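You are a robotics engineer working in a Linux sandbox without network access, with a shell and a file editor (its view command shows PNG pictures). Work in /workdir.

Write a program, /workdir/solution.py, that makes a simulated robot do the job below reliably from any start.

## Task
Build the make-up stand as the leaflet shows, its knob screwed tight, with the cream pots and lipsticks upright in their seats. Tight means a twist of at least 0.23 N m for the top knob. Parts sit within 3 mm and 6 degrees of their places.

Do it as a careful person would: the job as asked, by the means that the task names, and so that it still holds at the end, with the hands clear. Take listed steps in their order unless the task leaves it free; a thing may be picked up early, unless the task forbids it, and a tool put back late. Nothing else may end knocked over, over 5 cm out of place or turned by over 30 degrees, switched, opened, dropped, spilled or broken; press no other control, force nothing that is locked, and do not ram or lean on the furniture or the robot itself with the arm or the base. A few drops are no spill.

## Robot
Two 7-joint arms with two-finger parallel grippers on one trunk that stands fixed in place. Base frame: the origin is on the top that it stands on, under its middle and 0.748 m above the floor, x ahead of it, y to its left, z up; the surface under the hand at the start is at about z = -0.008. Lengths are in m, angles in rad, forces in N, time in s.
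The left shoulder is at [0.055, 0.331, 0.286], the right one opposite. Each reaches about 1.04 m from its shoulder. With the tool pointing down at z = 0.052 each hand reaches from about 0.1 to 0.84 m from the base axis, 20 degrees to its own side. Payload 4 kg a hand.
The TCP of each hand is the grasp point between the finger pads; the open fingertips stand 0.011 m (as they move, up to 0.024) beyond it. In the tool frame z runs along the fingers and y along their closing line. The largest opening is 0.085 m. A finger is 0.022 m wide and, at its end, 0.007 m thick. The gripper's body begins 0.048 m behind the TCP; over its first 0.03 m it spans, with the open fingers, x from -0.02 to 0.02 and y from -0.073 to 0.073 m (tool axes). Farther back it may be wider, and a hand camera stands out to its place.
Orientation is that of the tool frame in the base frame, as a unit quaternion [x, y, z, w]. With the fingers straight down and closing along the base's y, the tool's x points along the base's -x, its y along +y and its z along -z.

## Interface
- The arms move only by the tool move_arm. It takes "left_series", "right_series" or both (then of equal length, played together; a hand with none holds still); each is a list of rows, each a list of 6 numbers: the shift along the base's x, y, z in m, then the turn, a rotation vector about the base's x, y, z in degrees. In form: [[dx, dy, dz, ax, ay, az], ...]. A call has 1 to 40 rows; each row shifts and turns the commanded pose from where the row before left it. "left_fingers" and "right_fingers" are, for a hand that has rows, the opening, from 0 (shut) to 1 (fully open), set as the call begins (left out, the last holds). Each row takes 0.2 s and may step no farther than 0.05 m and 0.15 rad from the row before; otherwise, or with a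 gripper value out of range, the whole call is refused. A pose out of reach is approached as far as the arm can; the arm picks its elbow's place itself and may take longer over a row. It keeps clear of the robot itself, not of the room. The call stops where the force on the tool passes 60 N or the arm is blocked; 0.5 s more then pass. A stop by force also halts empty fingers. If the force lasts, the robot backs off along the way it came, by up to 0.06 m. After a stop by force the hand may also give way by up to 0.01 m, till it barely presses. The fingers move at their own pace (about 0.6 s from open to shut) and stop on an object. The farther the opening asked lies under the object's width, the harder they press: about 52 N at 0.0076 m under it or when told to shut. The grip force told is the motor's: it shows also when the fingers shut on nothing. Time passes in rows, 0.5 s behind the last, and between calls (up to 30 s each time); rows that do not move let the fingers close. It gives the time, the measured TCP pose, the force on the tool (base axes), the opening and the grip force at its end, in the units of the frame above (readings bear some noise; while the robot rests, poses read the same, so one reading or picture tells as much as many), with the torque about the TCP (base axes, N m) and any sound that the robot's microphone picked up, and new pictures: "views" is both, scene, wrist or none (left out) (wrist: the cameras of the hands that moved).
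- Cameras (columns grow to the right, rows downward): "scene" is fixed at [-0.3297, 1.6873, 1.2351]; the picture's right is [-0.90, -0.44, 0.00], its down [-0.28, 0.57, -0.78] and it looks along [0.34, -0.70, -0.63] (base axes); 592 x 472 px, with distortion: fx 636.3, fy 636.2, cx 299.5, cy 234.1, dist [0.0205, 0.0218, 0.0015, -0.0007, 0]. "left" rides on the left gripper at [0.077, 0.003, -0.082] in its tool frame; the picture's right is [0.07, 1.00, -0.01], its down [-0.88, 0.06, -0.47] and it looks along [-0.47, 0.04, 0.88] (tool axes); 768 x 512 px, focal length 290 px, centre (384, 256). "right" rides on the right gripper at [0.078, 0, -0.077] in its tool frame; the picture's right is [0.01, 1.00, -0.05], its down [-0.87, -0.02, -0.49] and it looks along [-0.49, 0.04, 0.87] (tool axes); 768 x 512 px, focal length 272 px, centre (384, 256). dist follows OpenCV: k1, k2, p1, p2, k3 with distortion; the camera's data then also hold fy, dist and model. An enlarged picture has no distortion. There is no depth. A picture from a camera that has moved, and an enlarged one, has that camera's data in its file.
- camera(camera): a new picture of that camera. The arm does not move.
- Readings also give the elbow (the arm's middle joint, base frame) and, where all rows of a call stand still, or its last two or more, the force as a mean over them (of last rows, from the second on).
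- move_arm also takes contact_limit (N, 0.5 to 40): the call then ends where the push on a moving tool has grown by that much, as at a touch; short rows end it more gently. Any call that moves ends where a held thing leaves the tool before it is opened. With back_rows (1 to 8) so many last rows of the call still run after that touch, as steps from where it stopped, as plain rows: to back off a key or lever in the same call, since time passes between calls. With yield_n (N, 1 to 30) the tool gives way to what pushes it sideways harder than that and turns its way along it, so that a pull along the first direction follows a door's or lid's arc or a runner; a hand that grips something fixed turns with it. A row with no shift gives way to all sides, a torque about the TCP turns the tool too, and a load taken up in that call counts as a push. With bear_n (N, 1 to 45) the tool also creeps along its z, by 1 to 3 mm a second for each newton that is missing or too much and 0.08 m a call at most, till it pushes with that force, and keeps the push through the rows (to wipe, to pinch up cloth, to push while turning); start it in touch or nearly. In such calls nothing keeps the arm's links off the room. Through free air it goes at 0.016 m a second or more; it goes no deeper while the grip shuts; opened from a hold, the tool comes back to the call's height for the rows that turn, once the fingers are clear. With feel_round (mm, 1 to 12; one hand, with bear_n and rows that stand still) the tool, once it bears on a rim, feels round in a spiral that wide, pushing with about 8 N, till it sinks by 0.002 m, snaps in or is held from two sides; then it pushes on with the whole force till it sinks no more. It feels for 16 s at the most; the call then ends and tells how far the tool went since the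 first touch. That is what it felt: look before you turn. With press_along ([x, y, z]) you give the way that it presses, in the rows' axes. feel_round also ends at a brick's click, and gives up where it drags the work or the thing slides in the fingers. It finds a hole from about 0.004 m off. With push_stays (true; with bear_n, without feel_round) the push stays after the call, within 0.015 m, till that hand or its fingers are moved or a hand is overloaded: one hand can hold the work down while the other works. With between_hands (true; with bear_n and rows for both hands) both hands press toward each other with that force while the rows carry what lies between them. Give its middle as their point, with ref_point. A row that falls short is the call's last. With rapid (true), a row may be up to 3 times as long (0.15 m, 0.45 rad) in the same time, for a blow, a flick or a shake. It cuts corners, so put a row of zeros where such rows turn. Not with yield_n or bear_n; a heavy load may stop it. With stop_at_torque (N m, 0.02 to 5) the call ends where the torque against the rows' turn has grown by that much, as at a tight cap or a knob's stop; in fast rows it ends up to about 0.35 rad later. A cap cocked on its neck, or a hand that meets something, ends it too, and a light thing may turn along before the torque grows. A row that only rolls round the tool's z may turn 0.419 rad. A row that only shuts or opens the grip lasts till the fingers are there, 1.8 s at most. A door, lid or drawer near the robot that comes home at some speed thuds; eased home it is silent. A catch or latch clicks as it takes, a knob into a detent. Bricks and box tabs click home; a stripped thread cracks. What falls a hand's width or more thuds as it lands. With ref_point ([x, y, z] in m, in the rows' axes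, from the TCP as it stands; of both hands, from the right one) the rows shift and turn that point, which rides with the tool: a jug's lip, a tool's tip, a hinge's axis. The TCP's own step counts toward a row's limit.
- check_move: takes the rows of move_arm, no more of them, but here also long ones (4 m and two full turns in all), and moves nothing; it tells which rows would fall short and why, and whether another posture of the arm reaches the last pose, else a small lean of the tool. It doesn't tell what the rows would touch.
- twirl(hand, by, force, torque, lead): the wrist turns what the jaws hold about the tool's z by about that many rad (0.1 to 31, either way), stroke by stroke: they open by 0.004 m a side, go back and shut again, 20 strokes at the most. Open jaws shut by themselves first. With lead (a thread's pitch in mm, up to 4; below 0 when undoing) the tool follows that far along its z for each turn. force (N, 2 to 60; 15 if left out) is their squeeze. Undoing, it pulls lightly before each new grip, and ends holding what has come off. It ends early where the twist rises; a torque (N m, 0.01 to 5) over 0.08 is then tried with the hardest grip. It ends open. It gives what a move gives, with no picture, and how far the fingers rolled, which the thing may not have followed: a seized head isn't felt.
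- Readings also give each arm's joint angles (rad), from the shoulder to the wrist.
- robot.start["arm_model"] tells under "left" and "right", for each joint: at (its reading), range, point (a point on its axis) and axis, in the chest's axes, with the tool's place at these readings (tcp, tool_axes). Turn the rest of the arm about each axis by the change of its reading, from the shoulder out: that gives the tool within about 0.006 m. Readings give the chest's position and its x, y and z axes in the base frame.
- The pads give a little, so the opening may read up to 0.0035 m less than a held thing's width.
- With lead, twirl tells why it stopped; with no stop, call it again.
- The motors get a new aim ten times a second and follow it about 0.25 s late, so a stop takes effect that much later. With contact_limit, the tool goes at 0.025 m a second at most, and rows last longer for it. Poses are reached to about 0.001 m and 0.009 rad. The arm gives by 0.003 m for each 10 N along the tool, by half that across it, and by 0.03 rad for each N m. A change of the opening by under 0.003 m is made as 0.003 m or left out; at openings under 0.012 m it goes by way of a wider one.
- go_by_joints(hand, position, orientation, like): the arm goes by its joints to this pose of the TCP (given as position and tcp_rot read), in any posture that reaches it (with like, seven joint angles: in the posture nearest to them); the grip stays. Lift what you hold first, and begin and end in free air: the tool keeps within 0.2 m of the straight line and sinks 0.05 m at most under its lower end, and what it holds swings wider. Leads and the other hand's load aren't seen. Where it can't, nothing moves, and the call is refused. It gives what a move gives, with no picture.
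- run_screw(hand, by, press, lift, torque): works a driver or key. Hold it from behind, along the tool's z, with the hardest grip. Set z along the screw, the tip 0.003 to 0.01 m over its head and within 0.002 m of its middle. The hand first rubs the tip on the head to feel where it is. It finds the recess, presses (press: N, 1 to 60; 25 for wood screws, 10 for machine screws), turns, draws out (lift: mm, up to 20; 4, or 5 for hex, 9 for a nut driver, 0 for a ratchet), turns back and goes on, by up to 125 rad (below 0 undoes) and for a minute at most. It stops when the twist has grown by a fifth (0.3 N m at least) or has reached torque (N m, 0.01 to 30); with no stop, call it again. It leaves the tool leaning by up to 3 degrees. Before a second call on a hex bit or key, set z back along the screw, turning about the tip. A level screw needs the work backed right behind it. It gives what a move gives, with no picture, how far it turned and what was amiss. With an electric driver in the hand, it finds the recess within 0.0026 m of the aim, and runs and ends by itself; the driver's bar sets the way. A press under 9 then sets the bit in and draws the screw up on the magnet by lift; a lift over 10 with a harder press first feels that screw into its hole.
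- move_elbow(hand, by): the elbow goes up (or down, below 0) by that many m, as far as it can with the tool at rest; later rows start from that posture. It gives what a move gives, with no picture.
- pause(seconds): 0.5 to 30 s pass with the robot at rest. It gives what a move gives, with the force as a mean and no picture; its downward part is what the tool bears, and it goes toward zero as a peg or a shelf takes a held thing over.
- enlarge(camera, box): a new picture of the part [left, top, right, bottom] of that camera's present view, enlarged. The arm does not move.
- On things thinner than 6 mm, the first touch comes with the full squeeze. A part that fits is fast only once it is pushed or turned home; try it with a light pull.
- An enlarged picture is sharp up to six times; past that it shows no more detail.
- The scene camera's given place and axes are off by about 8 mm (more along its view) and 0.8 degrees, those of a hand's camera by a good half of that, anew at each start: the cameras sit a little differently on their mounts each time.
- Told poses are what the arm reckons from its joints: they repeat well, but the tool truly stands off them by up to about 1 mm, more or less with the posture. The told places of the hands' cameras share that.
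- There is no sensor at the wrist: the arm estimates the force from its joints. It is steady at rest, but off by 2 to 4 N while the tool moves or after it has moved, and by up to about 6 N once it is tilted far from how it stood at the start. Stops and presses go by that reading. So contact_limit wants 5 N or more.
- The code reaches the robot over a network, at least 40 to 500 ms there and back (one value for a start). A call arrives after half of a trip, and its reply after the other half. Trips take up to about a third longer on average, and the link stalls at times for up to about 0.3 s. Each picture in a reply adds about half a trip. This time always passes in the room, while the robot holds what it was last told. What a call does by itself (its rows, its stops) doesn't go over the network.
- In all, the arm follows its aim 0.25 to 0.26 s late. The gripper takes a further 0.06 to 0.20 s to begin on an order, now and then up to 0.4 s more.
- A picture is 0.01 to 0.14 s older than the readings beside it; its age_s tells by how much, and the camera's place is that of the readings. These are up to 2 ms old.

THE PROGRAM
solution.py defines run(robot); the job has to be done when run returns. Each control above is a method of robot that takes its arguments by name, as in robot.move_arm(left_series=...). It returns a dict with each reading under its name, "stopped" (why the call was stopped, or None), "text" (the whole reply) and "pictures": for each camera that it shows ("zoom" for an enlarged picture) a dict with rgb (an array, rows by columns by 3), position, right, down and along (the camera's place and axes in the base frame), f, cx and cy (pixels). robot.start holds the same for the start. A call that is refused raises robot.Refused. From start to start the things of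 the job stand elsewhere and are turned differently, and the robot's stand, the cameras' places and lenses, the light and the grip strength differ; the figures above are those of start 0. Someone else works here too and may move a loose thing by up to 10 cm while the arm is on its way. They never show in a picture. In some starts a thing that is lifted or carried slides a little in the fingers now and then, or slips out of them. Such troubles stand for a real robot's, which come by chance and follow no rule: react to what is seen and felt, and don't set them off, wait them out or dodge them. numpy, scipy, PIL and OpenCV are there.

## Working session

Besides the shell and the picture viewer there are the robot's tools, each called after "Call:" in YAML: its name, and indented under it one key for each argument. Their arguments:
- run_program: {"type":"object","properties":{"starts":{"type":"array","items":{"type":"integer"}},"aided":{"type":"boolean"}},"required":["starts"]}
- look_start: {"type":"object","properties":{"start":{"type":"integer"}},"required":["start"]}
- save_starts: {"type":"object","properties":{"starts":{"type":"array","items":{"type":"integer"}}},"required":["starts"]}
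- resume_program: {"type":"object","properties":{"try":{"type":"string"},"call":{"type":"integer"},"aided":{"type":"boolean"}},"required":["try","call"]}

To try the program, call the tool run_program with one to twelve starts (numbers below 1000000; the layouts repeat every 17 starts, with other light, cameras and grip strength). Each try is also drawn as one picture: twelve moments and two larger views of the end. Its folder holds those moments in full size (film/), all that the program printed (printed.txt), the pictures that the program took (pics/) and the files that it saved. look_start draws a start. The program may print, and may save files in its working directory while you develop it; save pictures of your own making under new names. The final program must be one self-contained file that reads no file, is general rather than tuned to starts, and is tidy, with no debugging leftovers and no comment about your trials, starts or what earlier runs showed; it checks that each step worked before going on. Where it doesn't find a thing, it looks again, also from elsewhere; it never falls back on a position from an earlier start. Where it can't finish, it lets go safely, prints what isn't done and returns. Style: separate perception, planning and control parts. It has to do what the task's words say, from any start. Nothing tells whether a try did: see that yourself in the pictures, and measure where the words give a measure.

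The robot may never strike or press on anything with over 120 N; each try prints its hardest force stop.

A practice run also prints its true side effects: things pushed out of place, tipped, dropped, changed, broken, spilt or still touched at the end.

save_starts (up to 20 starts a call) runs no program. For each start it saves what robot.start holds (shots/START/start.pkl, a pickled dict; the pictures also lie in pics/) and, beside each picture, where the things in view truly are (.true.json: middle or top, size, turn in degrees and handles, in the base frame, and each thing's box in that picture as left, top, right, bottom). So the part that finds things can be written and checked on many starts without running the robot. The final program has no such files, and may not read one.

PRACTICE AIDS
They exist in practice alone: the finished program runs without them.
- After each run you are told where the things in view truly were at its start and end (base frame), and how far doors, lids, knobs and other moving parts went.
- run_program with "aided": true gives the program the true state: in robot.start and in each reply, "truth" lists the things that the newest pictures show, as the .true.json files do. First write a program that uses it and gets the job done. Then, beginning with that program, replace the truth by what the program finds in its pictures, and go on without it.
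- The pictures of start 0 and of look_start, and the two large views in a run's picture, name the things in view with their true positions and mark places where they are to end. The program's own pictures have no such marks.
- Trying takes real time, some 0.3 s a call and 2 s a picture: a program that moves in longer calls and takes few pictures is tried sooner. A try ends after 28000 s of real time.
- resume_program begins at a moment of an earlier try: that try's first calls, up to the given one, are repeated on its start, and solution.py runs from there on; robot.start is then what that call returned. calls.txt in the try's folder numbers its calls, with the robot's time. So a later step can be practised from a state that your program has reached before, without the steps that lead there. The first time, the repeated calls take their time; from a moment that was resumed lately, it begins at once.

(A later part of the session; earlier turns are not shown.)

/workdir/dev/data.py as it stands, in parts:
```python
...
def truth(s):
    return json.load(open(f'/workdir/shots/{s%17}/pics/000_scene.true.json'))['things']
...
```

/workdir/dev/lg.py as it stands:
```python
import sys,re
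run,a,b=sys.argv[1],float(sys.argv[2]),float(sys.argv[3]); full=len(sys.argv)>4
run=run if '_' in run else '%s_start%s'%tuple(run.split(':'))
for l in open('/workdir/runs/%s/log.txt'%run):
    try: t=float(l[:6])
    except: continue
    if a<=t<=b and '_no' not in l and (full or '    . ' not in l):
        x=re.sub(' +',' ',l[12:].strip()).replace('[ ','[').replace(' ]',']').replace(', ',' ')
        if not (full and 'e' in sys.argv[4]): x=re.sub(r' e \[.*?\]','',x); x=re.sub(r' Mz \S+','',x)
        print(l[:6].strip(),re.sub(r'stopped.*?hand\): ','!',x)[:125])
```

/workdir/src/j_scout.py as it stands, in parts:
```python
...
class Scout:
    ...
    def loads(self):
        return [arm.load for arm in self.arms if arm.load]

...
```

```bash
cd /workdir && cat src/j_scout.py src/i_arm.py
```

```text
# =====================================================================================
# Control: getting about and looking
# =====================================================================================

class Scout:
    """Moves the arms through free room, and keeps the scene up to date with what their cameras show."""

    def __init__(self, robot):
        self.arms = [Arm(robot, "left"), Arm(robot, "right")]
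        self.planner = Planner(self.arms)
        self.scene = None
        self.overviews = []  # (arm, view), for the present or next search
        self.middle = np.mean([arm.pose[:3, 3] for arm in self.arms], axis=0)
        self.free = [point + 0.16 * heading(turn) for arm in self.arms for turn in np.arange(12) * 30 * DEG
                     for point in (arm.kinematics.shoulder, arm.pose[:3, 3])]

    @property
    def loads(self):
        return [arm.load for arm in self.arms if arm.load]

    def go(self, options, opening=None, make_way=True, wary=False):
        """Takes the first of the options to which a route is free, and returns it. An empty hand takes the opening there.

        If it is wary, it looks at what is below before it goes down from the route.
        """
        for option in options[:12]:
            arm, other = option.arm, self.planner.other(option.arm)
            if make_way:
                self.rest(other)
            balls = arm.balls() if opening is None else np.vstack([arm.balls(), hand_balls(opening)])
            reach = self.planner.reach(arm, self.planner.space(self.scene), balls, other.joints)
            route = reach.route(arm.joints, option.joints, arm.rest)
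            if route:
                arm.travel(route)
                if gap(arm.pose, option.tool)[0] > 0.01:
                    if wary:
                        self.check_below(arm)
                    arm.move(option.tool)
                if opening is not None and not arm.load and abs(arm.width - opening) > 3 * MM:
                    arm.open_to(opening)
                return option
            note("no route", arm.name, arm.joints, option.joints)  #dev
        raise NoRoute("no arm can get to where it is needed")

    def check_below(self, arm):
        """Makes sure that the loose parts below and round a hand are where they were. So is the foot as long as it is bare."""
        view, scene = arm.wide_view(), self.scene
        fixtures = Space(scene.room, [], self.planner.trunk)
        for thing in scene.loose + scene.built() * (len(scene.filled) == 1):
            others = [other for other in scene.near(thing) if norm(other.middle - thing.middle) > MM]
            in_view = fixtures.clearance(np.linspace(view.eye, thing.middle, 20)[:16], 0.015) > 0
            if in_view and norm((thing.middle - arm.pose[:3, 3])[:2]) < 0.25 and is_gone(thing, view, others):
                shot("gone", view, thing)  #dev
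                scene.stand_sure &= thing in scene.loose
                scene.lose([thing])
                raise Trouble(f"a {thing.kind} is no longer where it was")

    def rest(self, arm):
        if np.abs(arm.joints - arm.rest).max() > 0.1:
            self.go([Option(0, arm, arm.kinematics.forward(arm.rest[None])[0][0], arm.rest)], make_way=False)
            arm.rest = arm.joints

    def shift(self, arm, shifts):
        """Moves the tool by the first of the shifts that is free, and tells whether there was one."""
        reach = self.planner.reach(arm, self.planner.space(self.scene), arm.balls(), self.planner.other(arm).joints)
        for shift in shifts:
            if reach.straight(arm.joints, shift, 0.01) is not None:
                arm.move(shifted(arm.pose, shift))
                return True
        return False

    def explore(self):
        """Maps the table and calibrates both cameras."""
        self.overviews = []
        if not self.scene:
            for arm in self.arms:
                arm.rise_to(0.44, LOOKING_WIDTH)
            self.overviews = [(arm, view) for arm in self.arms for view in arm.overview()]
            self._rebuild_scene(1.0, -0.005)
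        discs, done = {}, 0
        while True:
            for _, view in self.overviews[done:]:
                discs.update({disc.kind: (disc, scale, view.eye) for disc, scale in discs_in(view, self.scene.room.level)
                              if view.enlarged or disc.kind not in discs})
            done = len(self.overviews)
            note("discs", [(kind, disc.pose[:3, 3], scale) for kind, (disc, scale, _) in discs.items()])  #dev
            if len(discs) == len(DISC_RADII) or not self._look_down([self.middle], 0.7):
                break
        if not any("tier" in kind for kind in discs):
            raise Trouble("the tiers are nowhere to be seen")
        calibration = Calibration(np.median([scale for _, scale, _ in discs.values()]))
        for arm in sorted(self.arms, key=lambda arm: -effort(arm.joints, arm.rest)):
            self.scene.lose([disc for disc in self.scene.loose if disc.kind in discs])
            for disc, scale, eye in discs.values():
                self.scene.take_in(disc.at(shifted(disc.pose, (disc.middle - eye) * (calibration.scale / scale - 1))))
            self._calibrate(arm, [disc for disc in self.scene.loose if disc.kind in discs and "tier" in disc.kind], calibration)
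        self._rebuild_scene(calibration.scale, calibration.level)

    def _rebuild_scene(self, scale, level):
        """Begins the scene anew from the overviews, with the cameras as they are known now."""
        room = Room(level, self.free)
        for arm in self.arms:
            views = [view for owner, view in self.overviews if owner is arm]
            arm.palette = Palette(list(zip(views[::2], views[1::2])), level) if views else arm.palette
            for view in views:
                view.camera, view.masks = view.told @ arm.correction, arm.palette.masks(view)
                room.carve(view)
        for start, _, radius in self.planner.trunk:
            room.explain(Solid(radius, 0, 0, pose(start)).corners)
        self.scene = Scene(room, scale)
        self._choose_rests()

    def _choose_rests(self):
        space = self.planner.space(self.scene)
        for arm in self.arms:
            arm.rest = next((option.joints for option in self.planner.rests(arm, space)), arm.rest)

    def _look_down(self, interest, radius, inset=0.13):
        """Takes an overview from a new spot near those of interest, and tells whether there was one."""
        for options in self.planner.overviews(self.scene, interest, [view.eye[:2] for _, view in self.overviews], radius, inset):
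            try:
                arm = self.go(options[:3], LOOKING_WIDTH).arm
            except NoRoute:
                continue
            for view in arm.overview():
                self.scene.room.carve(view)
                self.overviews.append((arm, view))
            return True
        return False

    def look_round(self, things):
        """Makes sure how much room there is next to the things. Where it seems too little for a grip, it looks from all sides."""
        scene = self.scene
        with contextlib.suppress(Trouble):
            while self._look_down(list(scene.room.vantage_points(things)), 0.06):
                pass
            self.overviews = []
            for _ in range(7):
                things = [thing for thing in things if not self.planner.grippable(scene, thing)]
                ring = [thing.middle + 0.24 * heading(turn * 60 * DEG) for thing in things for turn in range(6)]
                if not self._look_down(ring, 0.2, inset=0.04):
                    break
        self.overviews = []
        self._choose_rests()

    def _calibrate(self, arm, tiers, calibration):
        """Looks at a tier from several sides to learn how the camera sits on the hand."""
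        space = self.planner.space(self.scene)
        tier, options = max(((tier, self.planner.looks(space, tier.middle, (-30, 0, 35), (0.19, 0.32), [arm])) for tier in tiers),
                            key=lambda choice: len(choice[1]))
        options = [options[index] for index in
                   calibration.most_telling([option.tool @ arm.mount for option in options], tier.middle, 7)]
        calibration.begin(arm.name, tier)

        def took_in(view, screws):
            view.camera = view.told @ arm.correction
            expected = Thing(tier.kind, kit_shapes(calibration.scale)[tier.kind], calibration.targets[arm.name])
            starts = [each.at(raised(each.pose, up * MM)) for each in turned(expected, (-2, 0, 2)) for up in range(-14, 15, 7)]
            fit = Fit(expected, [view], [0.01] * 3 + [0.03] * 3, start=slide(starts, view, (), 0.018).pose)
            shot("cal", view, expected, fit)  #dev
            if fit.quality > 0.7:
                calibration.add(arm.name, view, fit.pose, screws)
                for each in self.arms:
                    each.correction = calibration.corrections.get(each.name, each.correction)
            return fit.quality > 0.7

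        doubtful = []
        for option in sorted(options, key=lambda option: option.joints[6] * -np.sign(arm.joints[6])):
            with contextlib.suppress(NoRoute):
                self.go([option], LOOKING_WIDTH)
                sight = arm.look(tier.at(calibration.targets[arm.name]).corners, 0.02), arm.kinematics.screws(arm.joints)
                doubtful += [] if took_in(*sight) else [sight]
        for sight in doubtful:
            took_in(*sight)
        good = len(calibration.sightings[arm.name])
        note("calibrated", arm.name, good, calibration.misses, calibration.scale, calibration.level, difference(arm.correction, pose()) * 1e3)  #dev
        if good < 5 or calibration.misses[arm.name] > 2.5:
            raise Trouble(f"the views of the {arm.name} camera do not agree")

    def search(self):
        """Finds the parts that are missing from the scene, beginning where they were last seen."""
        scene = self.scene
        if scene.filled and not scene.stand_sure:
            with contextlib.suppress(Trouble):  # what is missing may cover it
                self.find_stand()
        survey = Survey(scene.shapes, scene.room.level, scene.missing(self.loads), scene.things())
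        last_seen = [thing for thing in scene.last_seen if thing.kind in survey.wanted][-3:]
        near = [thing.middle for thing in last_seen] or [self.middle]
        survey.single += last_seen + [scene.part_at(place).at(scene.goal(place)) for place in scene.open_places()
                                      if scene.filled and place.kind in survey.wanted]
        for looks in range(40):
            for _, view in self.overviews[len(survey.views):]:
                survey.add(view)
            (aside, hints), lacking = survey.open_questions(), survey.lacking(0.7 if looks < (10 if last_seen else 30) else 0.52)
            hints = [hint for hint in hints if norm(np.array(near) - hint).min() < 0.6]
            note("search", len(survey.views), dict(lacking), len(aside), len(hints))  #dev
            if not (self._look_down(aside, 0.1) or self._look_down(hints, 0.1) or (lacking and self._look_down(near, 0.65))):
                break
        for thing in survey.parts(0.52):
            scene.take_in(scene.settled(thing))
            note("found", thing.kind, thing.middle, "yaw %.0f tilt %.1f" % (yaw_of(thing.pose) / DEG, tilt_of(thing.pose) / DEG), [round(q, 2) for q, t in survey.sightings if t is thing])  #dev
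        self.overviews = []
        if not last_seen:
            self.look_round(scene.loose)
        keep("scene", self) if not last_seen else None  #dev

    def find_stand(self):
        """Finds from above where the stand is and how it is turned."""
        scene = self.scene
        anchors, before = scene.anchors(scene.knob_place), scene.stand
        for distance in (0.3, 0.16, 0.16):
            top = apply(scene.stand, UP * scene.post.entry)
            options = self.planner.looks(self.planner.space(scene), top, [0], [distance], self.arms)
            arm = self.go(sorted(options, key=lambda option: bool(option.arm.load)), LOOKING_WIDTH).arm
            disc, others = scene.part_at(anchors[0]), scene.built(but=anchors[0]) + scene.loose
            view = arm.wide_view()
            if is_gone(disc, view, others):
                shifts = np.mgrid[-0.1:0.1:6j, -0.1:0.1:6j, :1].reshape(3, -1).T
                moved = slide([disc.at(shifted(disc.pose, shift)) for shift in shifts], view, others, 0.02)
                scene.stand = moved.pose @ inverse(anchors[0].frame)
            elif distance < 0.2:
                break
        for anchor in anchors:
            if not scene.sight_stand(anchor, anchor, arm.look(scene.telling_corners(anchor)), range(-45, 45, 3)):
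                scene.stand = before if anchor is anchors[0] else scene.stand
                raise Trouble("the stand is not to be seen")


# =====================================================================================
# Control: one arm with its gripper and camera
# =====================================================================================

class Trouble(Exception):
    """A step did not go as planned."""


class NoRoute(Trouble):
    """No way is free for an arm."""


class Refusal(Trouble):
    """The robot has refused a call."""


class Dropped(Trouble):
    """A part has fallen, somewhere below where it was thought to be."""

    def __init__(self, thing, how):
        super().__init__(f"the {thing.kind} {how}")
        self.thing = thing


class Arm:
    """load is the thing that the hand holds, with its pose in the tool's frame, and hold is the way it is held."""

    FULL_WIDTH = 0.085
    FREE_BOX = (166, 0, 602, 290)  # the part of the picture beyond the fingers

    def __init__(self, robot, name):
        start = robot.start
        self.robot, self.name = robot, name
        self.kinematics = Kinematics(start["arm_model"][name], pose(start["chest position"], np.array(start["chest axes"]).T))
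        self.load = self.hold = self.palette = self.way_out = None
        self._read(start)
        self.rest = self.joints
        self.first_view = View(start["pictures"][name])
        self.mount, self.correction = inverse(self.pose) @ self.first_view.told, pose()

    def _read(self, reply):
        def reading(name):
            return reply[f"{self.name}_{name}"]

        self.pose = pose(reading("position"), Rotation.from_quat(reading("tcp_rot")).as_matrix())
        self.joints = self.kinematics.follow([reading("joint angles")], self.pose[None], 2)[0][0]
        self.width, self.squeeze, self.twist = reading("width"), reading("gripper_force"), reading("moment")[2]
        self.stopped = reply["stopped"]
        trace(self, reply)  #dev
        if self.load and self._has_lost_load():
            lost, self.load = self.held, None
            raise Dropped(lost, "slipped out of the fingers")

    def _has_lost_load(self):
        """A gentle grip hardly shows in the readings, so the camera has the last word on that."""
        if self.width < max(self.hold.width - 4 * MM, MM):
            return True
        return self.squeeze < 0.5 and presence(self.held, self.look(self.held.corners, of_load=True), []) < 0.5

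    @property
    def held(self):
        return self.load.at(self.pose @ self.load.pose)

    def balls(self):
        """The hand as it is now, with its load."""
        return np.vstack([hand_balls(self.width)] + ([thing_balls(self.load)] if self.load else []))

    def _order(self, control, **arguments):
        try:
            reply = control(**arguments)
        except self.robot.Refused as refusal:
            raise Refusal(f"the {self.name} arm refused to move: {refusal}") from None
        self._read(reply)

    def _rows(self, rows, opening=None, **limits):
        if opening is not None:
            limits[f"{self.name}_fingers"] = float(np.clip(opening / self.FULL_WIDTH, 0, 1))
        rows = np.array(rows) / np.repeat([1, DEG], 3)
        self._order(self.robot.move_arm, **{f"{self.name}_series": rows.tolist()}, **limits)

    def _rows_through(self, targets, step):
        rows = []
        for start, end in zip([self.pose, *targets], targets):
            count = max(math.ceil((gap(start, end) / [step, 0.12]).max()), 1)
            rows += [difference(end, start) / count] * count
        return rows

    def _check_arrival(self, target):
        if self.stopped or (gap(self.pose, target) > [0.006, 0.04]).any():
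            raise Trouble(f"the {self.name} arm did not get where it was sent: {self.stopped or 'out of reach'}")

    def move(self, *targets, opening=None):
        """Moves the tool in straight lines through the poses. It goes on if the load has only slid in the fingers."""
        self._rows(self._rows_through(targets, 0.025 if self.load else 0.04), opening)
        if "left the tool" in (self.stopped or ""):
            self._rows(self._rows_through(targets[-1:], 0.025))
        self._check_arrival(targets[-1])

    def rise_to(self, height, opening=None):
        """Goes straight up to a height, as far as the arm can."""
        self._rows(self._rows_through([raised(self.pose, max(height - self.pose[2, 3], 0))], 0.04), opening)

    def feel(self, target, force=8):
        """Moves towards a pose till the tool meets that much force. Returns how far it stopped short."""
        self._rows(self._rows_through([target], 0.02), contact_limit=force)
        return gap(self.pose, target)[0]

    def swing(self, joints):
        """Turns all joints evenly to a posture. Where the robot will not, it goes by halves, and at last by rows."""
        legs = np.linspace(self.joints, joints, math.ceil((np.abs(joints - self.joints) / np.r_[[1.1] * 6, 3.3]).max() + 1e-9) + 1)
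        for start, like in zip(legs, legs[1:]):
            way = self.kinematics.forward(np.linspace(start, like, 5)[1:])[0]
            try:
                self._order(self.robot.go_by_joints, hand=self.name, position=way[-1][:3, 3].tolist(), like=like.tolist(),
                            orientation=Rotation.from_matrix(way[-1][:3, :3]).as_quat().tolist())
            except Refusal:
                note("REFUSED", start, like, __import__("sys").exc_info()[1])  #dev
                if np.abs(like - start).max() > 0.4:
                    self.swing((start + like) / 2)
                    self.swing(like)
                else:
                    self.move(*way)
            self._check_arrival(way[-1])

    def travel(self, route):
        """Goes up to the route and along it."""
        first = self.kinematics.forward(route[0][None])[0][0]
        if gap(first, self.pose)[0] > 0.01:
            self.move(first)
        for before, joints in zip(route, route[1:]):
            if joints is not before:
                self.swing(joints)

    def open_to(self, opening):
        self._rows([np.zeros(6)], opening)

    def grip(self, width):
        """Grips a sturdy thing hard, and tells whether it has the expected width."""
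        self.open_to(width - 0.008)
        return self.squeeze > 5 and -min(3.5 * MM, width - MM) < self.width - width < 2.5 * MM

    def grip_gently(self, width):
        """Shuts a little farther each time till the fingers just bear on a fragile thing, and tells whether they do."""
        for under in np.arange(0.8, 2.7, 0.33) * MM:
            if self.width < width + 2 * MM:
                self.open_to(width + 4 * MM)
            self.open_to(width - under)
            at_once = self.squeeze
            if at_once > 1.0:
                self._order(self.robot.pause, seconds=0.5)
                if at_once + 2 * self.squeeze > 3 * 1.4:
                    return True
        return False

    def roll(self, angle, step, sink=0.0, **limits):
        """Turns the upright tool clockwise, as seen from above, by step in each row."""
        count = max(math.ceil(abs(angle) / step - 1e-6), 1)
        self._rows([np.array([0, 0, -sink, 0, 0, -angle]) / count] * count, **limits)

    def room_to_roll(self):
        """How far the wrist can still turn the upright tool clockwise."""
        low, high = self.kinematics.limits[6]
        return self.joints[6] - low if self.kinematics.forward(self.joints[None])[2][0, 6, 2] > 0 else high - self.joints[6]

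    def inch_round(self, twist):
        """Turns on in small steps till two readings show the twist, and tells whether they did."""
        readings = 0
        for _ in range(min(14, int(self.room_to_roll() / 0.06) - 2)):
            self.roll(0.06, 0.03)
            readings += self.twist >= twist
            if readings == 2:
                return True
        return False

    def _view(self, picture, of_load=False):
        view = View(picture, self.correction, self.outlook(self.pose).screens[:1 if of_load else None])
        if self.palette:
            view.masks = self.palette.masks(view)
        return view

    def outlook(self, tool):
        """A view without a picture of its own, which tells what the camera would have before it at a tool pose."""
        view = copy.copy(self.first_view)
        view.camera = tool @ self.mount @ self.correction
        view.screens = [Thing("hand", hand_shape(self.width, MM), tool)]
        view.screens += [self.load.at(tool @ self.load.pose)] if self.load else []
        return view

    def look(self, points, margin=0.012, of_load=False):
        """An enlarged view of the points and of a margin round them."""
        outlook = self.outlook(self.pose)
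        pixels, border = outlook.project(points), margin / outlook.pixel_size(points.mean(0))
        low = np.clip(pixels.min(0) - border, 0, outlook.size - 64)
        high = np.clip(pixels.max(0) + border, low + 64, outlook.size)
        reply = self.robot.enlarge(camera=self.name, box=np.r_[low, high].astype(int).tolist())
        return self._view(reply["pictures"]["zoom"], of_load)

    def wide_view(self):
        return self._view(self.robot.camera(camera=self.name)["pictures"][self.name])

    def overview(self):
        """The whole picture, and an enlarged one of what lies beyond the fingers."""
        return [self.wide_view(), self._view(self.robot.enlarge(camera=self.name, box=list(self.FREE_BOX))["pictures"]["zoom"])]
```

```bash
cd /workdir && cat src/c_fit.py
```

```text
# =====================================================================================
# Perception: pictures, and fitting shapes to their edges
# =====================================================================================

def told_camera(picture):
    return pose(picture["position"], rot(rotvec(np.c_[picture["right"], picture["down"], picture["along"]])))


class View:
    """A picture with the pose of its camera. screens are the robot's own parts, which may hide things."""

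    def __init__(self, picture, correction=np.eye(4), screens=()):
        self.told = told_camera(picture)
        self.camera, self.screens, self.masks = self.told @ correction, list(screens), {}
        self.focal, self.centre = picture["f"], np.array([picture["cx"], picture["cy"]]) - 0.5
        self.size = np.array(picture["rgb"].shape[1::-1])
        self.rgb = picture["rgb"]
        self.enlarged = self.focal > 0.5 * self.size[0]

    @property
    @functools.lru_cache(6)
    def colours(self):
        return cv2.GaussianBlur(np.float32(self.rgb), (0, 0), 0.8)

    @property
    @functools.lru_cache(6)
    def levels(self):
        """The brightness round each pixel, in a picture of a quarter of the size."""
        return cv2.GaussianBlur(cv2.pyrDown(cv2.pyrDown(self.colours)), (0, 0), 1.4) + 10

    @property
    def eye(self):
        return self.camera[:3, 3]

    def project(self, points):
        local = apply(inverse(self.camera), points)
        return self.centre + self.focal * local[..., :2] / np.maximum(local[..., 2:], 1e-3)

    def on_level(self, pixels, height):
        """Where the rays through the pixels reach a height."""
        flat = (np.asarray(pixels) - self.centre) / self.focal
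        rays = np.concatenate([flat, np.ones_like(flat[..., :1])], axis=-1) @ self.camera[:3, :3].T
        return self.eye + rays * (height - self.eye[2]) / np.minimum(rays[..., 2:], -1e-3)

    def shows(self, pixels, border=3):
        return ((pixels >= border) & (pixels < self.size - 1 - border)).all(-1)

    def pixel_size(self, point):
        return max(apply(inverse(self.camera), point)[2], 0.02) / self.focal

    def laid_flat(self, image, corner, step, cells):
        """The image as a level grid shows it. Its first index counts steps along x from the corner."""
        lens = np.array([[self.focal, 0, self.centre[0]], [0, self.focal, self.centre[1]], [0, 0, 1]])
        matrix = lens @ self.camera[:3, :3].T @ np.c_[[0, step, 0], [step, 0, 0], corner - self.eye]
        flat = cv2.warpPerspective(image, matrix, tuple(cells[::-1]), flags=cv2.INTER_NEAREST | cv2.WARP_INVERSE_MAP)
        rows, columns = np.ogrid[:cells[0], :cells[1]]
        return flat * (matrix[2, 0] * columns > -matrix[2, 1] * rows - matrix[2, 2])

    def stencil(self, points):
        """The pixels that the convex hull of the points covers."""
        image = np.zeros(self.size[::-1], np.uint8)
        hull = cv2.convexHull(np.int32(np.clip(self.project(points), -1e4, 1e4).round()))
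        return cv2.fillConvexPoly(image, hull, 1) > 0


def sample(image, pixels):
    """Values of an image between its pixels."""
    flat = np.float32(pixels).reshape(-1, 2)
    padded = np.zeros((-(-max(len(flat), 1) // 1024) * 1024, 2), np.float32)
    padded[:len(flat)] = np.clip(flat, -1e4, 1e4)
    values = cv2.remap(image, padded.reshape(-1, 1024, 2), None, cv2.INTER_LINEAR, borderMode=cv2.BORDER_REPLICATE)
    return values.reshape(len(padded), -1)[:len(flat)].reshape(np.shape(pixels)[:-1] + image.shape[2:])


class Edges:
    """Points on the edges of a thing that a view should show, with their outward normals in it."""

    def __init__(self, thing, view, others=(), spacing=1.5 * MM):
        lines = []
        for index, solid in enumerate(thing.shape.outlined):
            flat = np.float32(view.project(apply(thing.pose, solid.corners)))
            hull = cv2.convexHull(flat, clockwise=True, returnPoints=False).ravel()
            lines.append((solid.corners[np.r_[hull, hull[0]]], OUTLINE, index))
        lines += [(line, style, -1) for line, style in thing.shape.lines]
        parts = []
        for line, style, owner in lines:
            run = np.r_[0, np.cumsum(norm(np.diff(line, axis=0)))]
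            count = max(int(run[-1] / spacing), 1)
            places = (np.arange(count) + 0.5) * run[-1] / count
            piece = np.searchsorted(run, places) - 1
            along = unit(line[piece + 1] - line[piece])
            parts.append(np.c_[line[piece] + along * (places - run[piece])[:, None], along,
                               np.full(count, style), np.full(count, owner)])
        table = np.vstack(parts)
        points = apply(thing.pose, table[:, :3])
        pixels = view.project(points)
        unshortened = norm(np.cross(unit(points - view.eye), table[:, 3:6] @ thing.pose[:3, :3].T))
        seen = np.diff(np.cumsum(np.minimum(unshortened + 0.1, 1)).astype(int), prepend=0) > 0
        seen &= view.shows(pixels) & ~thing.hides(points, view.eye, table[:, 7])
        for other in (*others, *view.screens):
            seen[seen] = ~other.hides(points[seen], view.eye)
        table, pixels = table[seen], pixels[seen]
        along = unit(view.project(apply(thing.pose, table[:, :3] + 0.1 * MM * table[:, 3:6])) - pixels)
        self.view, self.local, self.styles, self.owners = view, table[:, :3], table[:, 6], table[:, 7]
        self.normals = np.c_[-along[:, 1], along[:, 0]]
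        self.pixel = view.pixel_size(points[seen].mean(0) if seen.any() else thing.middle)

    def strengths(self, pixels):
        """How strongly the picture changes across the edges, at pixels given as (edge, any, 2)."""
        normals = self.normals[:, None]
        view = self.view
        change = sample(view.colours, pixels - normals) - sample(view.colours, pixels + normals)
        red, green, blue = np.moveaxis(change / sample(view.levels, pixels / 4), -1, 0)
        colour, light = np.hypot(red - green, blue - green), (red + green + blue) / 3
        styles = self.styles[:, None]
        return np.where(styles == BRIGHT_INSIDE, np.maximum(light, 0),
                        np.hypot(colour, light * np.where(styles == CREASE, 1.0, 0.5)))

    def nearest(self, frame, reach):
        """The edges in the picture near those of the thing at a pose: their pixels and their weights."""
        pixels = self.view.project(apply(frame, self.local))
        reach = max(reach / self.pixel, 2.0)
        steps = np.arange(-math.ceil(reach) - 1, math.ceil(reach) + 2)
        across = pixels[:, None] + steps[:, None] * self.normals[:, None]
        along = self.normals[:, None, ::-1] * [1, -1]
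        profile = np.mean([self.strengths(across + shift * along) for shift in (-1.5, 0, 1.5)], axis=0)
        before, here, after = profile[:, :-2], profile[:, 1:-1], profile[:, 2:]
        merit = ((here >= before) & (here > after)) * np.sqrt(here) * np.exp(-(steps[1:-1] / reach) ** 2)
        rows, best = np.arange(len(pixels)), merit.argmax(1)
        before, here, after = before[rows, best], here[rows, best], after[rows, best]
        offsets = steps[1:-1][best] + np.clip(0.5 * (after - before) / (2 * here - before - after + 1e-9), -1, 1)
        rise = here - np.percentile(profile, 20, axis=1)
        return pixels + offsets[:, None] * self.normals, np.clip((rise - 0.012) / 0.03, 0, 1) * (merit[rows, best] > 0)


class Fit:
    """The pose at which a thing's edges meet those in some views.

    doubt holds the standard deviations of the thing's given pose, three shifts and three turns along
    axes. quality is the share of its edges that the pictures show where the fitted pose has them, and
    weakest is that share among the edges of the worst direction. support also grows with their count.
    """

    def __init__(self, thing, views, doubt, others=(), reach=3 * MM, axes=np.eye(3), start=None, spacing=1.5 * MM):
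        frame = thing.pose if start is None else start
        pivot = UP * thing.shape.height / 2
        both = np.kron(np.eye(2), axes)
        prior = both @ np.diag(1 / np.square(doubt)) @ both.T
        for window in np.geomspace(reach, 0.6 * MM, 5 if reach > 1.5 * MM else 2):
            edges = [Edges(thing.at(frame), view, others, spacing) for view in views]
            edges = [each for each in edges if len(each.local)]
            found = [each.nearest(frame, window) for each in edges]
            for _ in range(4):
                middle = apply(frame, pivot)
                away = np.r_[middle - thing.middle, rotvec(frame[:3, :3] @ thing.pose[:3, :3].T)]
                normal, right = prior.copy(), -prior @ away
                for each, (pixels, weights) in zip(edges, found):
                    misses, slopes = self._misses(each, frame, pixels, middle)
                    noise = max(0.5, 0.25 * MM / each.pixel)
                    weights = weights / (1 + (misses / max(0.3 * window / each.pixel, 0.7)) ** 2) ** 2 / noise ** 2
                    normal += slopes.T @ (slopes * weights[:, None])
                    right += slopes.T @ (misses * weights)
                step = np.linalg.solve(normal, right)
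                frame = shifted(stepped(step) @ shifted(frame, -middle), middle)
        self.pose = frame
        self.doubt = np.sqrt(np.diag(np.linalg.inv(normal)))
        hits = [weights * (np.abs(self._misses(each, frame, pixels, middle)[0]) < max(1.2, 0.35 * MM / each.pixel))
                for each, (pixels, weights) in zip(edges, found)]
        self.count = sum(map(len, hits))
        self.quality = self.weakest = sum(map(np.sum, hits)) / max(self.count, 15)
        self.support = self.quality * math.sqrt(self.count)
        for each, hit in zip(edges, hits):
            facing = (each.normals @ np.array([heading(turn * 15 * DEG)[:2] for turn in range(12)]).T) ** 8
            self.weakest = min(self.weakest, ((hit @ facing + 1) / (facing.sum(0) + 1)).min())

    @staticmethod
    def _misses(edges, frame, pixels, middle):
        """How far the found edges lie from the thing's, in pixels, and how a change of pose moves these."""
        view = edges.view
        points = apply(frame, edges.local)
        local = apply(inverse(view.camera), points)
        flat = local[:, :2] / local[:, 2:]
        slope = np.c_[edges.normals, -(edges.normals * flat).sum(1)] * view.focal / local[:, 2:] @ view.camera[:3, :3].T
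        misses = ((pixels - view.centre - view.focal * flat) * edges.normals).sum(1)
        return misses, np.c_[slope, np.cross(points - middle, slope)]


def best_of(fits):
    """The best of some fits, which are made only till one of them is very good."""
    made = []
    for fit in fits:
        made.append(fit)
        if fit.quality > 0.93 and fit.weakest > 0.75:
            break
    return max(made, key=lambda fit: fit.support * (1 + 0.1 * fit.weakest))


def slide(things, view, others, reach, plane=np.eye(3, 2)):
    """That of the things which meets most edges when it is shifted in a plane by up to reach, so shifted."""
    best, best_score = things[0], 0.0
    for thing in things:
        edges = Edges(thing, view, others, np.clip(thing.shape.radius / 16, MM, 6 * MM))
        if len(edges.local) < 8:
            continue
        steps = np.linspace(-reach, reach, 2 * int(np.clip(reach / (edges.pixel * 1.5), 1, 16)) + 1)
        shifts = np.array(list(itertools.product(steps, steps))) @ plane.T
        pixels = view.project(apply(thing.pose, edges.local)[:, None] + shifts)
        scores = (np.minimum(edges.strengths(pixels), 0.12) * view.shows(pixels)).sum(0) / math.sqrt(len(pixels))
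        if scores.max() > best_score:
            best, best_score = thing.at(shifted(thing.pose, shifts[scores.argmax()])), scores.max()
    return best
```

```bash
cd /workdir && python dev/lg.py 033:39 0 260 | cut -c1-170 | head -70
```

```text
2.9 discs [('foot' array([0.376 0.149 0.]) np.float32(0.9769768)) ('large tier' array([0.481 0.446 -0.]) np.float32(0.9842443)) (
20.6 FIT 001 cal large tier q 0.96 w 0.95 n 1847 [-2.9 -10.4 -7.2 -0. 0.5 -0.1]
28.7 FIT 002 cal large tier q 0.97 w 0.96 n 1728 [2.1 3.3 -2.1 -0.2 -0.1 0.1]
35.4 FIT 003 cal large tier q 0.93 w 0.86 n 1683 [3.4 2.3 1.9 -0.3 -0. -0.1]
49.0 FIT 004 cal large tier q 0.95 w 0.92 n 1651 [-0.6 1.7 0.3 -0. -0.1 0.]
53.4 FIT 005 cal large tier q 0.96 w 0.91 n 1850 [0.4 -0.5 0.1 -0. 0.1 0.1]
59.3 FIT 006 cal large tier q 0.96 w 0.94 n 1751 [0.9 0.4 0.1 -0.1 -0.2 0.1]
66.0 FIT 007 cal large tier q 0.95 w 0.93 n 1912 [0.7 -0.2 0.7 0. -0.2 0.1]
66.0 calibrated left 7 {'left': np.float64(0.5452137384455673)} 1.004053340206314 -0.008520397149890247 [-2.344 -1.715 -4.586 3.76
85.5 FIT 008 cal small tier q 0.93 w 0.92 n 1318 [-6.6 0.9 -2.5 -0.1 0.1 0.1]
94.4 FIT 009 cal small tier q 0.96 w 0.91 n 1261 [2. 1.6 -0.5 0.2 -0.1 0.3]
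100.3 FIT 010 cal small tier q 0.94 w 0.86 n 1271 [1. 3. 0. 0.2 -0.3 0.1]
110.1 FIT 011 cal small tier q 0.94 w 0.88 n 1251 [1.9 1.1 0.5 -0.1 -0.4 -0.]
114.4 FIT 012 cal small tier q 0.95 w 0.90 n 1257 [2.1 -1.1 -0.4 -0.2 -0.4 0.1]
119.2 FIT 013 cal small tier q 0.92 w 0.90 n 1326 [2.8 1.7 0.4 0. -0.5 0.2]
124.3 FIT 014 cal small tier q 0.93 w 0.91 n 1318 [1.3 1.6 0. 0.1 -0.4 0.3]
124.3 calibrated right 7 {'left': np.float64(0.5485974160708071) 'right': np.float64(0.5186189650044615)} 1.0047084027578375 -0.007
124.3 search 4 {'long divider': 4 'pot': 2 'sleeve': 1 'short divider': 4 'lipstick': 4} 4 41
136.1 search 6 {'long divider': 3 'pot': 2 'short divider': 4 'lipstick': 4} 4 34
139.9 search 8 {'long divider': 1 'pot': 1 'short divider': 1 'lipstick': 2} 2 27
144.7 search 10 {'short divider': 1 'lipstick': 1} 1 14
153.4 search 12 {} 0 0
153.4 found sleeve [0.165 -0.148 0.029] yaw -93 tilt 0.4 [np.float64(0.99)]
153.4 found knob [0.312 -0.019 0.009] yaw 101 tilt 0.1 [np.float64(0.97)]
153.4 found long divider [0.316 -0.121 0.017] yaw -179 tilt 0.4 [np.float64(0.97)]
153.4 found lipstick [0.119 -0.102 0.028] yaw 89 tilt 0.2 [np.float64(0.95)]
153.4 found small tier [0.46 -0.108 0.009] yaw 178 tilt 0.5 [np.float64(0.94)]
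153.4 found pot [0.289 0.285 0.013] yaw 175 tilt 0.4 [np.float64(0.93)]
153.4 found lipstick [0.227 0.121 0.027] yaw 97 tilt 0.6 [np.float64(0.93)]
153.4 found large tier [0.477 0.442 0.009] yaw -166 tilt 0.3 [np.float64(0.93)]
153.4 found pot [0.228 -0.003 0.011] yaw -142 tilt 0.5 [np.float64(0.93)]
153.4 found short divider [0.276 0.467 0.014] yaw 167 tilt 8.9 [np.float64(0.92)]
153.4 found long divider [0.316 -0.193 0.017] yaw -179 tilt 0.8 [np.float64(0.92)]
153.4 found short divider [0.316 -0.154 0.014] yaw -180 tilt 9.8 [np.float64(0.91)]
153.4 found foot [0.375 0.158 0.077] yaw 123 tilt 0.4 [np.float64(0.91)]
153.4 found lipstick [0.266 0.234 0.03] yaw 136 tilt 0.3 [np.float64(0.9)]
153.4 found short divider [0.259 0.395 0.013] yaw 165 tilt 1.4 [np.float64(0.9)]
153.4 found long divider [0.274 0.429 0.017] yaw 165 tilt 0.7 [np.float64(0.87)]
153.4 found long divider [0.289 0.501 0.017] yaw 168 tilt 0.2 [np.float64(0.87)]
153.4 found lipstick [0.213 -0.048 0.029] yaw 44 tilt 0.6 [np.float64(0.86)]
153.4 found pot [0.375 0.282 0.013] yaw 167 tilt 0.3 [np.float64(0.84)]
153.4 found short divider [0.316 -0.085 0.013] yaw 179 tilt 0.8 [np.float64(0.83)]
153.4 found pot [0.197 0.2 0.011] yaw 125 tilt 1.0 [np.float64(0.82)]
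170.9 site fails at pot 1.0 3
170.9 site [0.4 0.08 -0.008] 0.0 1.0
170.9 SITE [0.4 0.08 -0.008] 0.0
170.9 PICK right foot [0.375 0.158 0.076] cost 0.7 lean 10
189.9 TROUBLE a foot is no longer where it was
189.9 search 0 {'foot': 1} 0 0
193.3 search 2 {'foot': 1} 0 4
196.3 search 4 {} 0 0
196.3 found foot [0.355 0.077 0.077] yaw -148 tilt 0.4 [np.float64(0.96)]
196.3 SITE [0.355 0.077 -0.008] -2.586611465165148
196.3 PICK right knob [0.312 -0.019 0.009] cost 0.7 lean 0
206.9 FIT 016 find knob q 0.96 w 0.94 n 162 [-3.2 1. 1. 0. -0.1 -0.7]
208.7 FIT 017 find knob q 0.79 w 0.71 n 169 [-0.8 -0.1 0.2 0. -0. -3.8]
213.9 SET DOWN right knob [0.16 0.03 -0.008]
219.9 FIT 018 held knob q 0.85 w 0.73 n 148 [-0.1 -1.5 0.5 0.1 -0.2 0.]
219.9 FIT 019 slid knob q 0.92 w 0.80 n 148 [0.1 -1.1 1.1 -0.2 0. 0.]
223.6 FIT 020 held knob q 0.95 w 0.93 n 142 [-0.3 0.6 0.2 0.2 0.2 -0.]
233.5 FIT 021 stand foot q 0.89 w 0.83 n 377 [-1.6 -0.3 1.1 -0. -0.1 -0.]
233.5 FIT 022 stand post q 0.98 w 0.96 n 118 [-1.3 -0.4 0. 0. -0. 28.2]
233.5 PICK left large tier [0.477 0.442 0.007] cost 1.9 lean 10
251.0 FIT 023 find large tier q 0.93 w 0.91 n 1711 [-0.1 0.3 -0.5 0. 0.1 -0.1]
252.9 FIT 024 find large tier q 0.91 w 0.82 n 1410 [-0.2 0. -0.4 0. 0.1 -0.]
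259.1 INSERT left large tier 1
```

```bash
cd /workdir && python dev/lg.py 033:39 260 900 | grep -E "find|found|TROUBLE|PICK" | cut -c1-150 | head -50; python - <<'E'
import json
L=[json.loads(l) for l in open('/workdir/runs/033_start39/truth.jsonl')]
print(str(L[0])[:1500])
E
ls runs | tail -12
```

```text
286.3 PICK left long divider [0.274 0.429 0.017] cost 0.8 lean 20
292.9 TROUBLE a long divider is no longer where it was
302.2 found long divider [0.275 0.424 0.022] yaw 165 tilt 2.6 [np.float64(0.91)]
302.2 PICK left long divider [0.275 0.424 0.022] cost 1.2 lean 20
312.6 FIT 032 find long divider q 0.96 w 0.09 n 678 [-1.3 1.5 -4.5 1.6 1.9 -0.1]
314.9 FIT 033 find long divider q 0.97 w 0.97 n 295 [-0.5 0.3 -0. -0. 0. -0.1]
338.7 PICK left long divider [0.316 -0.121 0.017] cost 1.2 lean 10
347.0 TROUBLE a small tier is no longer where it was
355.0 found small tier [0.457 -0.109 0.007] yaw 178 tilt 0.2 [np.float64(0.98)]
355.0 PICK left long divider [0.316 -0.193 0.017] cost 1.1 lean 10
369.7 FIT 039 find long divider q 0.99 w 0.51 n 694 [-4.1 0.6 0.7 -0.1 0.6 -0.4]
372.9 FIT 040 find long divider q 0.83 w 0.82 n 317 [0.5 0.1 0.1 0. -0. -0.]
394.0 PICK left long divider [0.289 0.501 0.017] cost 1.6 lean 10
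402.8 TROUBLE a long divider is no longer where it was
410.3 found long divider [0.29 0.495 0.018] yaw 167 tilt 1.3 [np.float64(1.0)]
410.3 PICK right long divider [0.316 -0.121 0.017] cost 2.1 lean 20
427.4 FIT 046 find long divider q 0.99 w 0.86 n 673 [-2.5 1. 0.8 0.3 -0.4 0.5]
428.8 FIT 047 find long divider q 0.97 w 0.96 n 296 [-0.7 0.2 -0.1 -0. 0. -0.]
452.3 PICK left long divider [0.29 0.495 0.018] cost 3.1 lean 10
470.0 FIT 052 find long divider q 0.97 w 0.93 n 695 [-1.1 1. -0.9 0.6 1. -0.]
471.5 FIT 053 find long divider q 0.97 w 0.54 n 317 [-0.2 0. 0. 0.1 -0. -0.1]
496.5 PICK left pot [0.228 -0.003 0.011] cost 1.2 lean 10
504.5 FIT 058 find pot q 1.00 w 0.99 n 355 [-2.4 -0. 0.7 -0.2 0. 0.7]
506.0 FIT 059 find pot q 1.00 w 0.99 n 346 [-0.2 0.1 0.4 -0.1 0. 0.3]
527.5 PICK left pot [0.289 0.285 0.011] cost 1.5 lean 20
536.1 FIT 064 find pot q 1.00 w 0.99 n 355 [-1.7 -1.5 0.2 -0.1 0.1 -0.4]
537.6 FIT 065 find pot q 1.00 w 1.00 n 354 [-0.2 -0. 0. -0.1 0.1 -0.5]
558.0 PICK left pot [0.375 0.282 0.011] cost 2.1 lean 10
564.9 FIT 070 find pot q 0.98 w 0.95 n 355 [-1.8 -2.1 0.6 0.1 0. 1.]
566.3 FIT 071 find pot q 0.99 w 0.98 n 357 [-0. 0.5 0.2 0.1 0. 0.4]
590.0 PICK right pot [0.197 0.2 0.011] cost 2.3 lean 30
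611.6 FIT 076 find pot q 0.99 w 0.98 n 358 [-4.8 0.8 1.9 0.2 -0.2 -1.6]
613.1 FIT 077 find pot q 0.84 w 0.67 n 351 [1.2 0.2 0.5 0. -0.1 -8.7]
642.2 PICK right sleeve [0.165 -0.148 0.03] cost 1.5 lean 20
650.2 FIT 083 find sleeve q 1.00 w 0.99 n 288 [-2.8 1.3 0.5 -0.2 -0.3 -0.1]
652.7 FIT 084 find sleeve q 0.95 w 0.90 n 296 [-0.4 -0.4 0.2 0. -0.1 -0.]
673.9 PICK right small tier [0.457 -0.109 0.007] cost 1.0 lean 10
680.1 FIT 090 find small tier q 0.94 w 0.86 n 1212 [0.4 1.3 1.2 0.1 -0.3 0.4]
681.9 FIT 091 find small tier q 0.94 w 0.87 n 1037 [-0.1 0.1 1.3 0.1 -0.3 -0.]
703.6 PICK right short divider [0.316 -0.154 0.014] cost 1.7 lean 10
714.3 FIT 098 find short divider q 0.97 w 0.27 n 442 [-2.7 -2.2 0.3 -1. -10.1 0.3]
716.5 FIT 099 find short divider q 0.81 w 0.80 n 213 [-1.6 0.1 0.1 0.1 0. 0.9]
737.4 PICK right short divider [0.316 -0.085 0.013] cost 1.7 lean 30
746.6 FIT 104 find short divider q 0.94 w 0.33 n 415 [-4.2 1.4 -0.1 -9.2 -1.5 2.5]
749.0 FIT 105 find short divider q 0.96 w 0.95 n 155 [-3.1 -0.2 -0. -0. 0. 0.3]
772.7 PICK left short divider [0.259 0.395 0.013] cost 2.5 lean 30
788.3 TROUBLE a short divider is no longer where it was
798.6 found short divider [0.259 0.391 0.014] yaw 164 tilt 1.0 [np.float64(0.99)]
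798.6 PICK left short divider [0.259 0.391 0.014] cost 1.8 lean 30
810.5 FIT 111 find short divider q 0.91 w 0.09 n 407 [0. 0.5 -0.8 -0.3 -1.4 -0.]
[2.9, [{'name': 'stand foot', 'centre': [0.373, 0.157, 0.076], 'size': [0.151, 0.151, 0.168], 'yaw': -152.0, 'tilt': 0, 'foot_top_z': [-0.008, 0.16]}, {'name': 'large tier', 'centre': [0.477, 0.443, 0.007], 'size': [0.201, 0.201, 0.03], 'yaw': -76.0, 'tilt': 0, 'foot_top_z': [-0.008, 0.022]}, {'name': 'small tier', 'centre': [0.456, -0.109, 0.007], 'size': [0.151, 0.151, 0.03], 'yaw': 178.0, 'tilt': 0, 'foot_top_z': [-0.008, 0.022]}, {'name': 'square sleeve', 'centre': [0.162, -0.147, 0.03], 'size': [0.022, 0.022, 0.075], 'yaw': 87.0, 'tilt': 0, 'foot_top_z': [-0.008, 0.067]}, {'name': 'long divider', 'centre': [0.289, 0.497, 0.018], 'size': [0.083, 0.004, 0.042], 'yaw': -12.0, 'tilt': 0, 'foot_top_z': [-0.003, 0.039]}, {'name': 'long divider', 'centre': [0.313, -0.121, 0.018], 'size': [0.083, 0.004, 0.042], 'yaw': 1.0, 'tilt': 0, 'foot_top_z': [-0.003, 0.039]}, {'name': 'long divider', 'centre': [0.273, 0.426, 0.018], 'size': [0.083, 0.004, 0.042], 'yaw': -15.0, 'tilt': 0, 'foot_top_z': [-0.003, 0.039]}, {'name': 'long divider', 'centre': [0.312, -0.193, 0.018], 'size': [0.083, 0.004, 0.042], 'yaw': 1.0, 'tilt': 0, 'foot_top_z': [-0.003, 0.039]}, {'name': 'short divider', 'centre': [0.313, -0.085, 0.014], 'size': [0.058, 0.004, 0.034], 'yaw': -1.0, 'tilt': 0, 'foot_top_z': [-0.003, 0.031]}, {'name': 'short divider', 'centre': [0.312, -0.157, 0.014], 'size': [0.058, 0.004, 0.034], 'yaw': 179.0, 'tilt': 0, 'foot_top_z': [-0.003, 0.031]}, {'name': 'short divider', 'centre': [0.
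032_start26
032_start30
032_start31
032_start32
032_start35
033_start26
033_start36
033_start37
033_start38
033_start39
033_start40
033_start41
```

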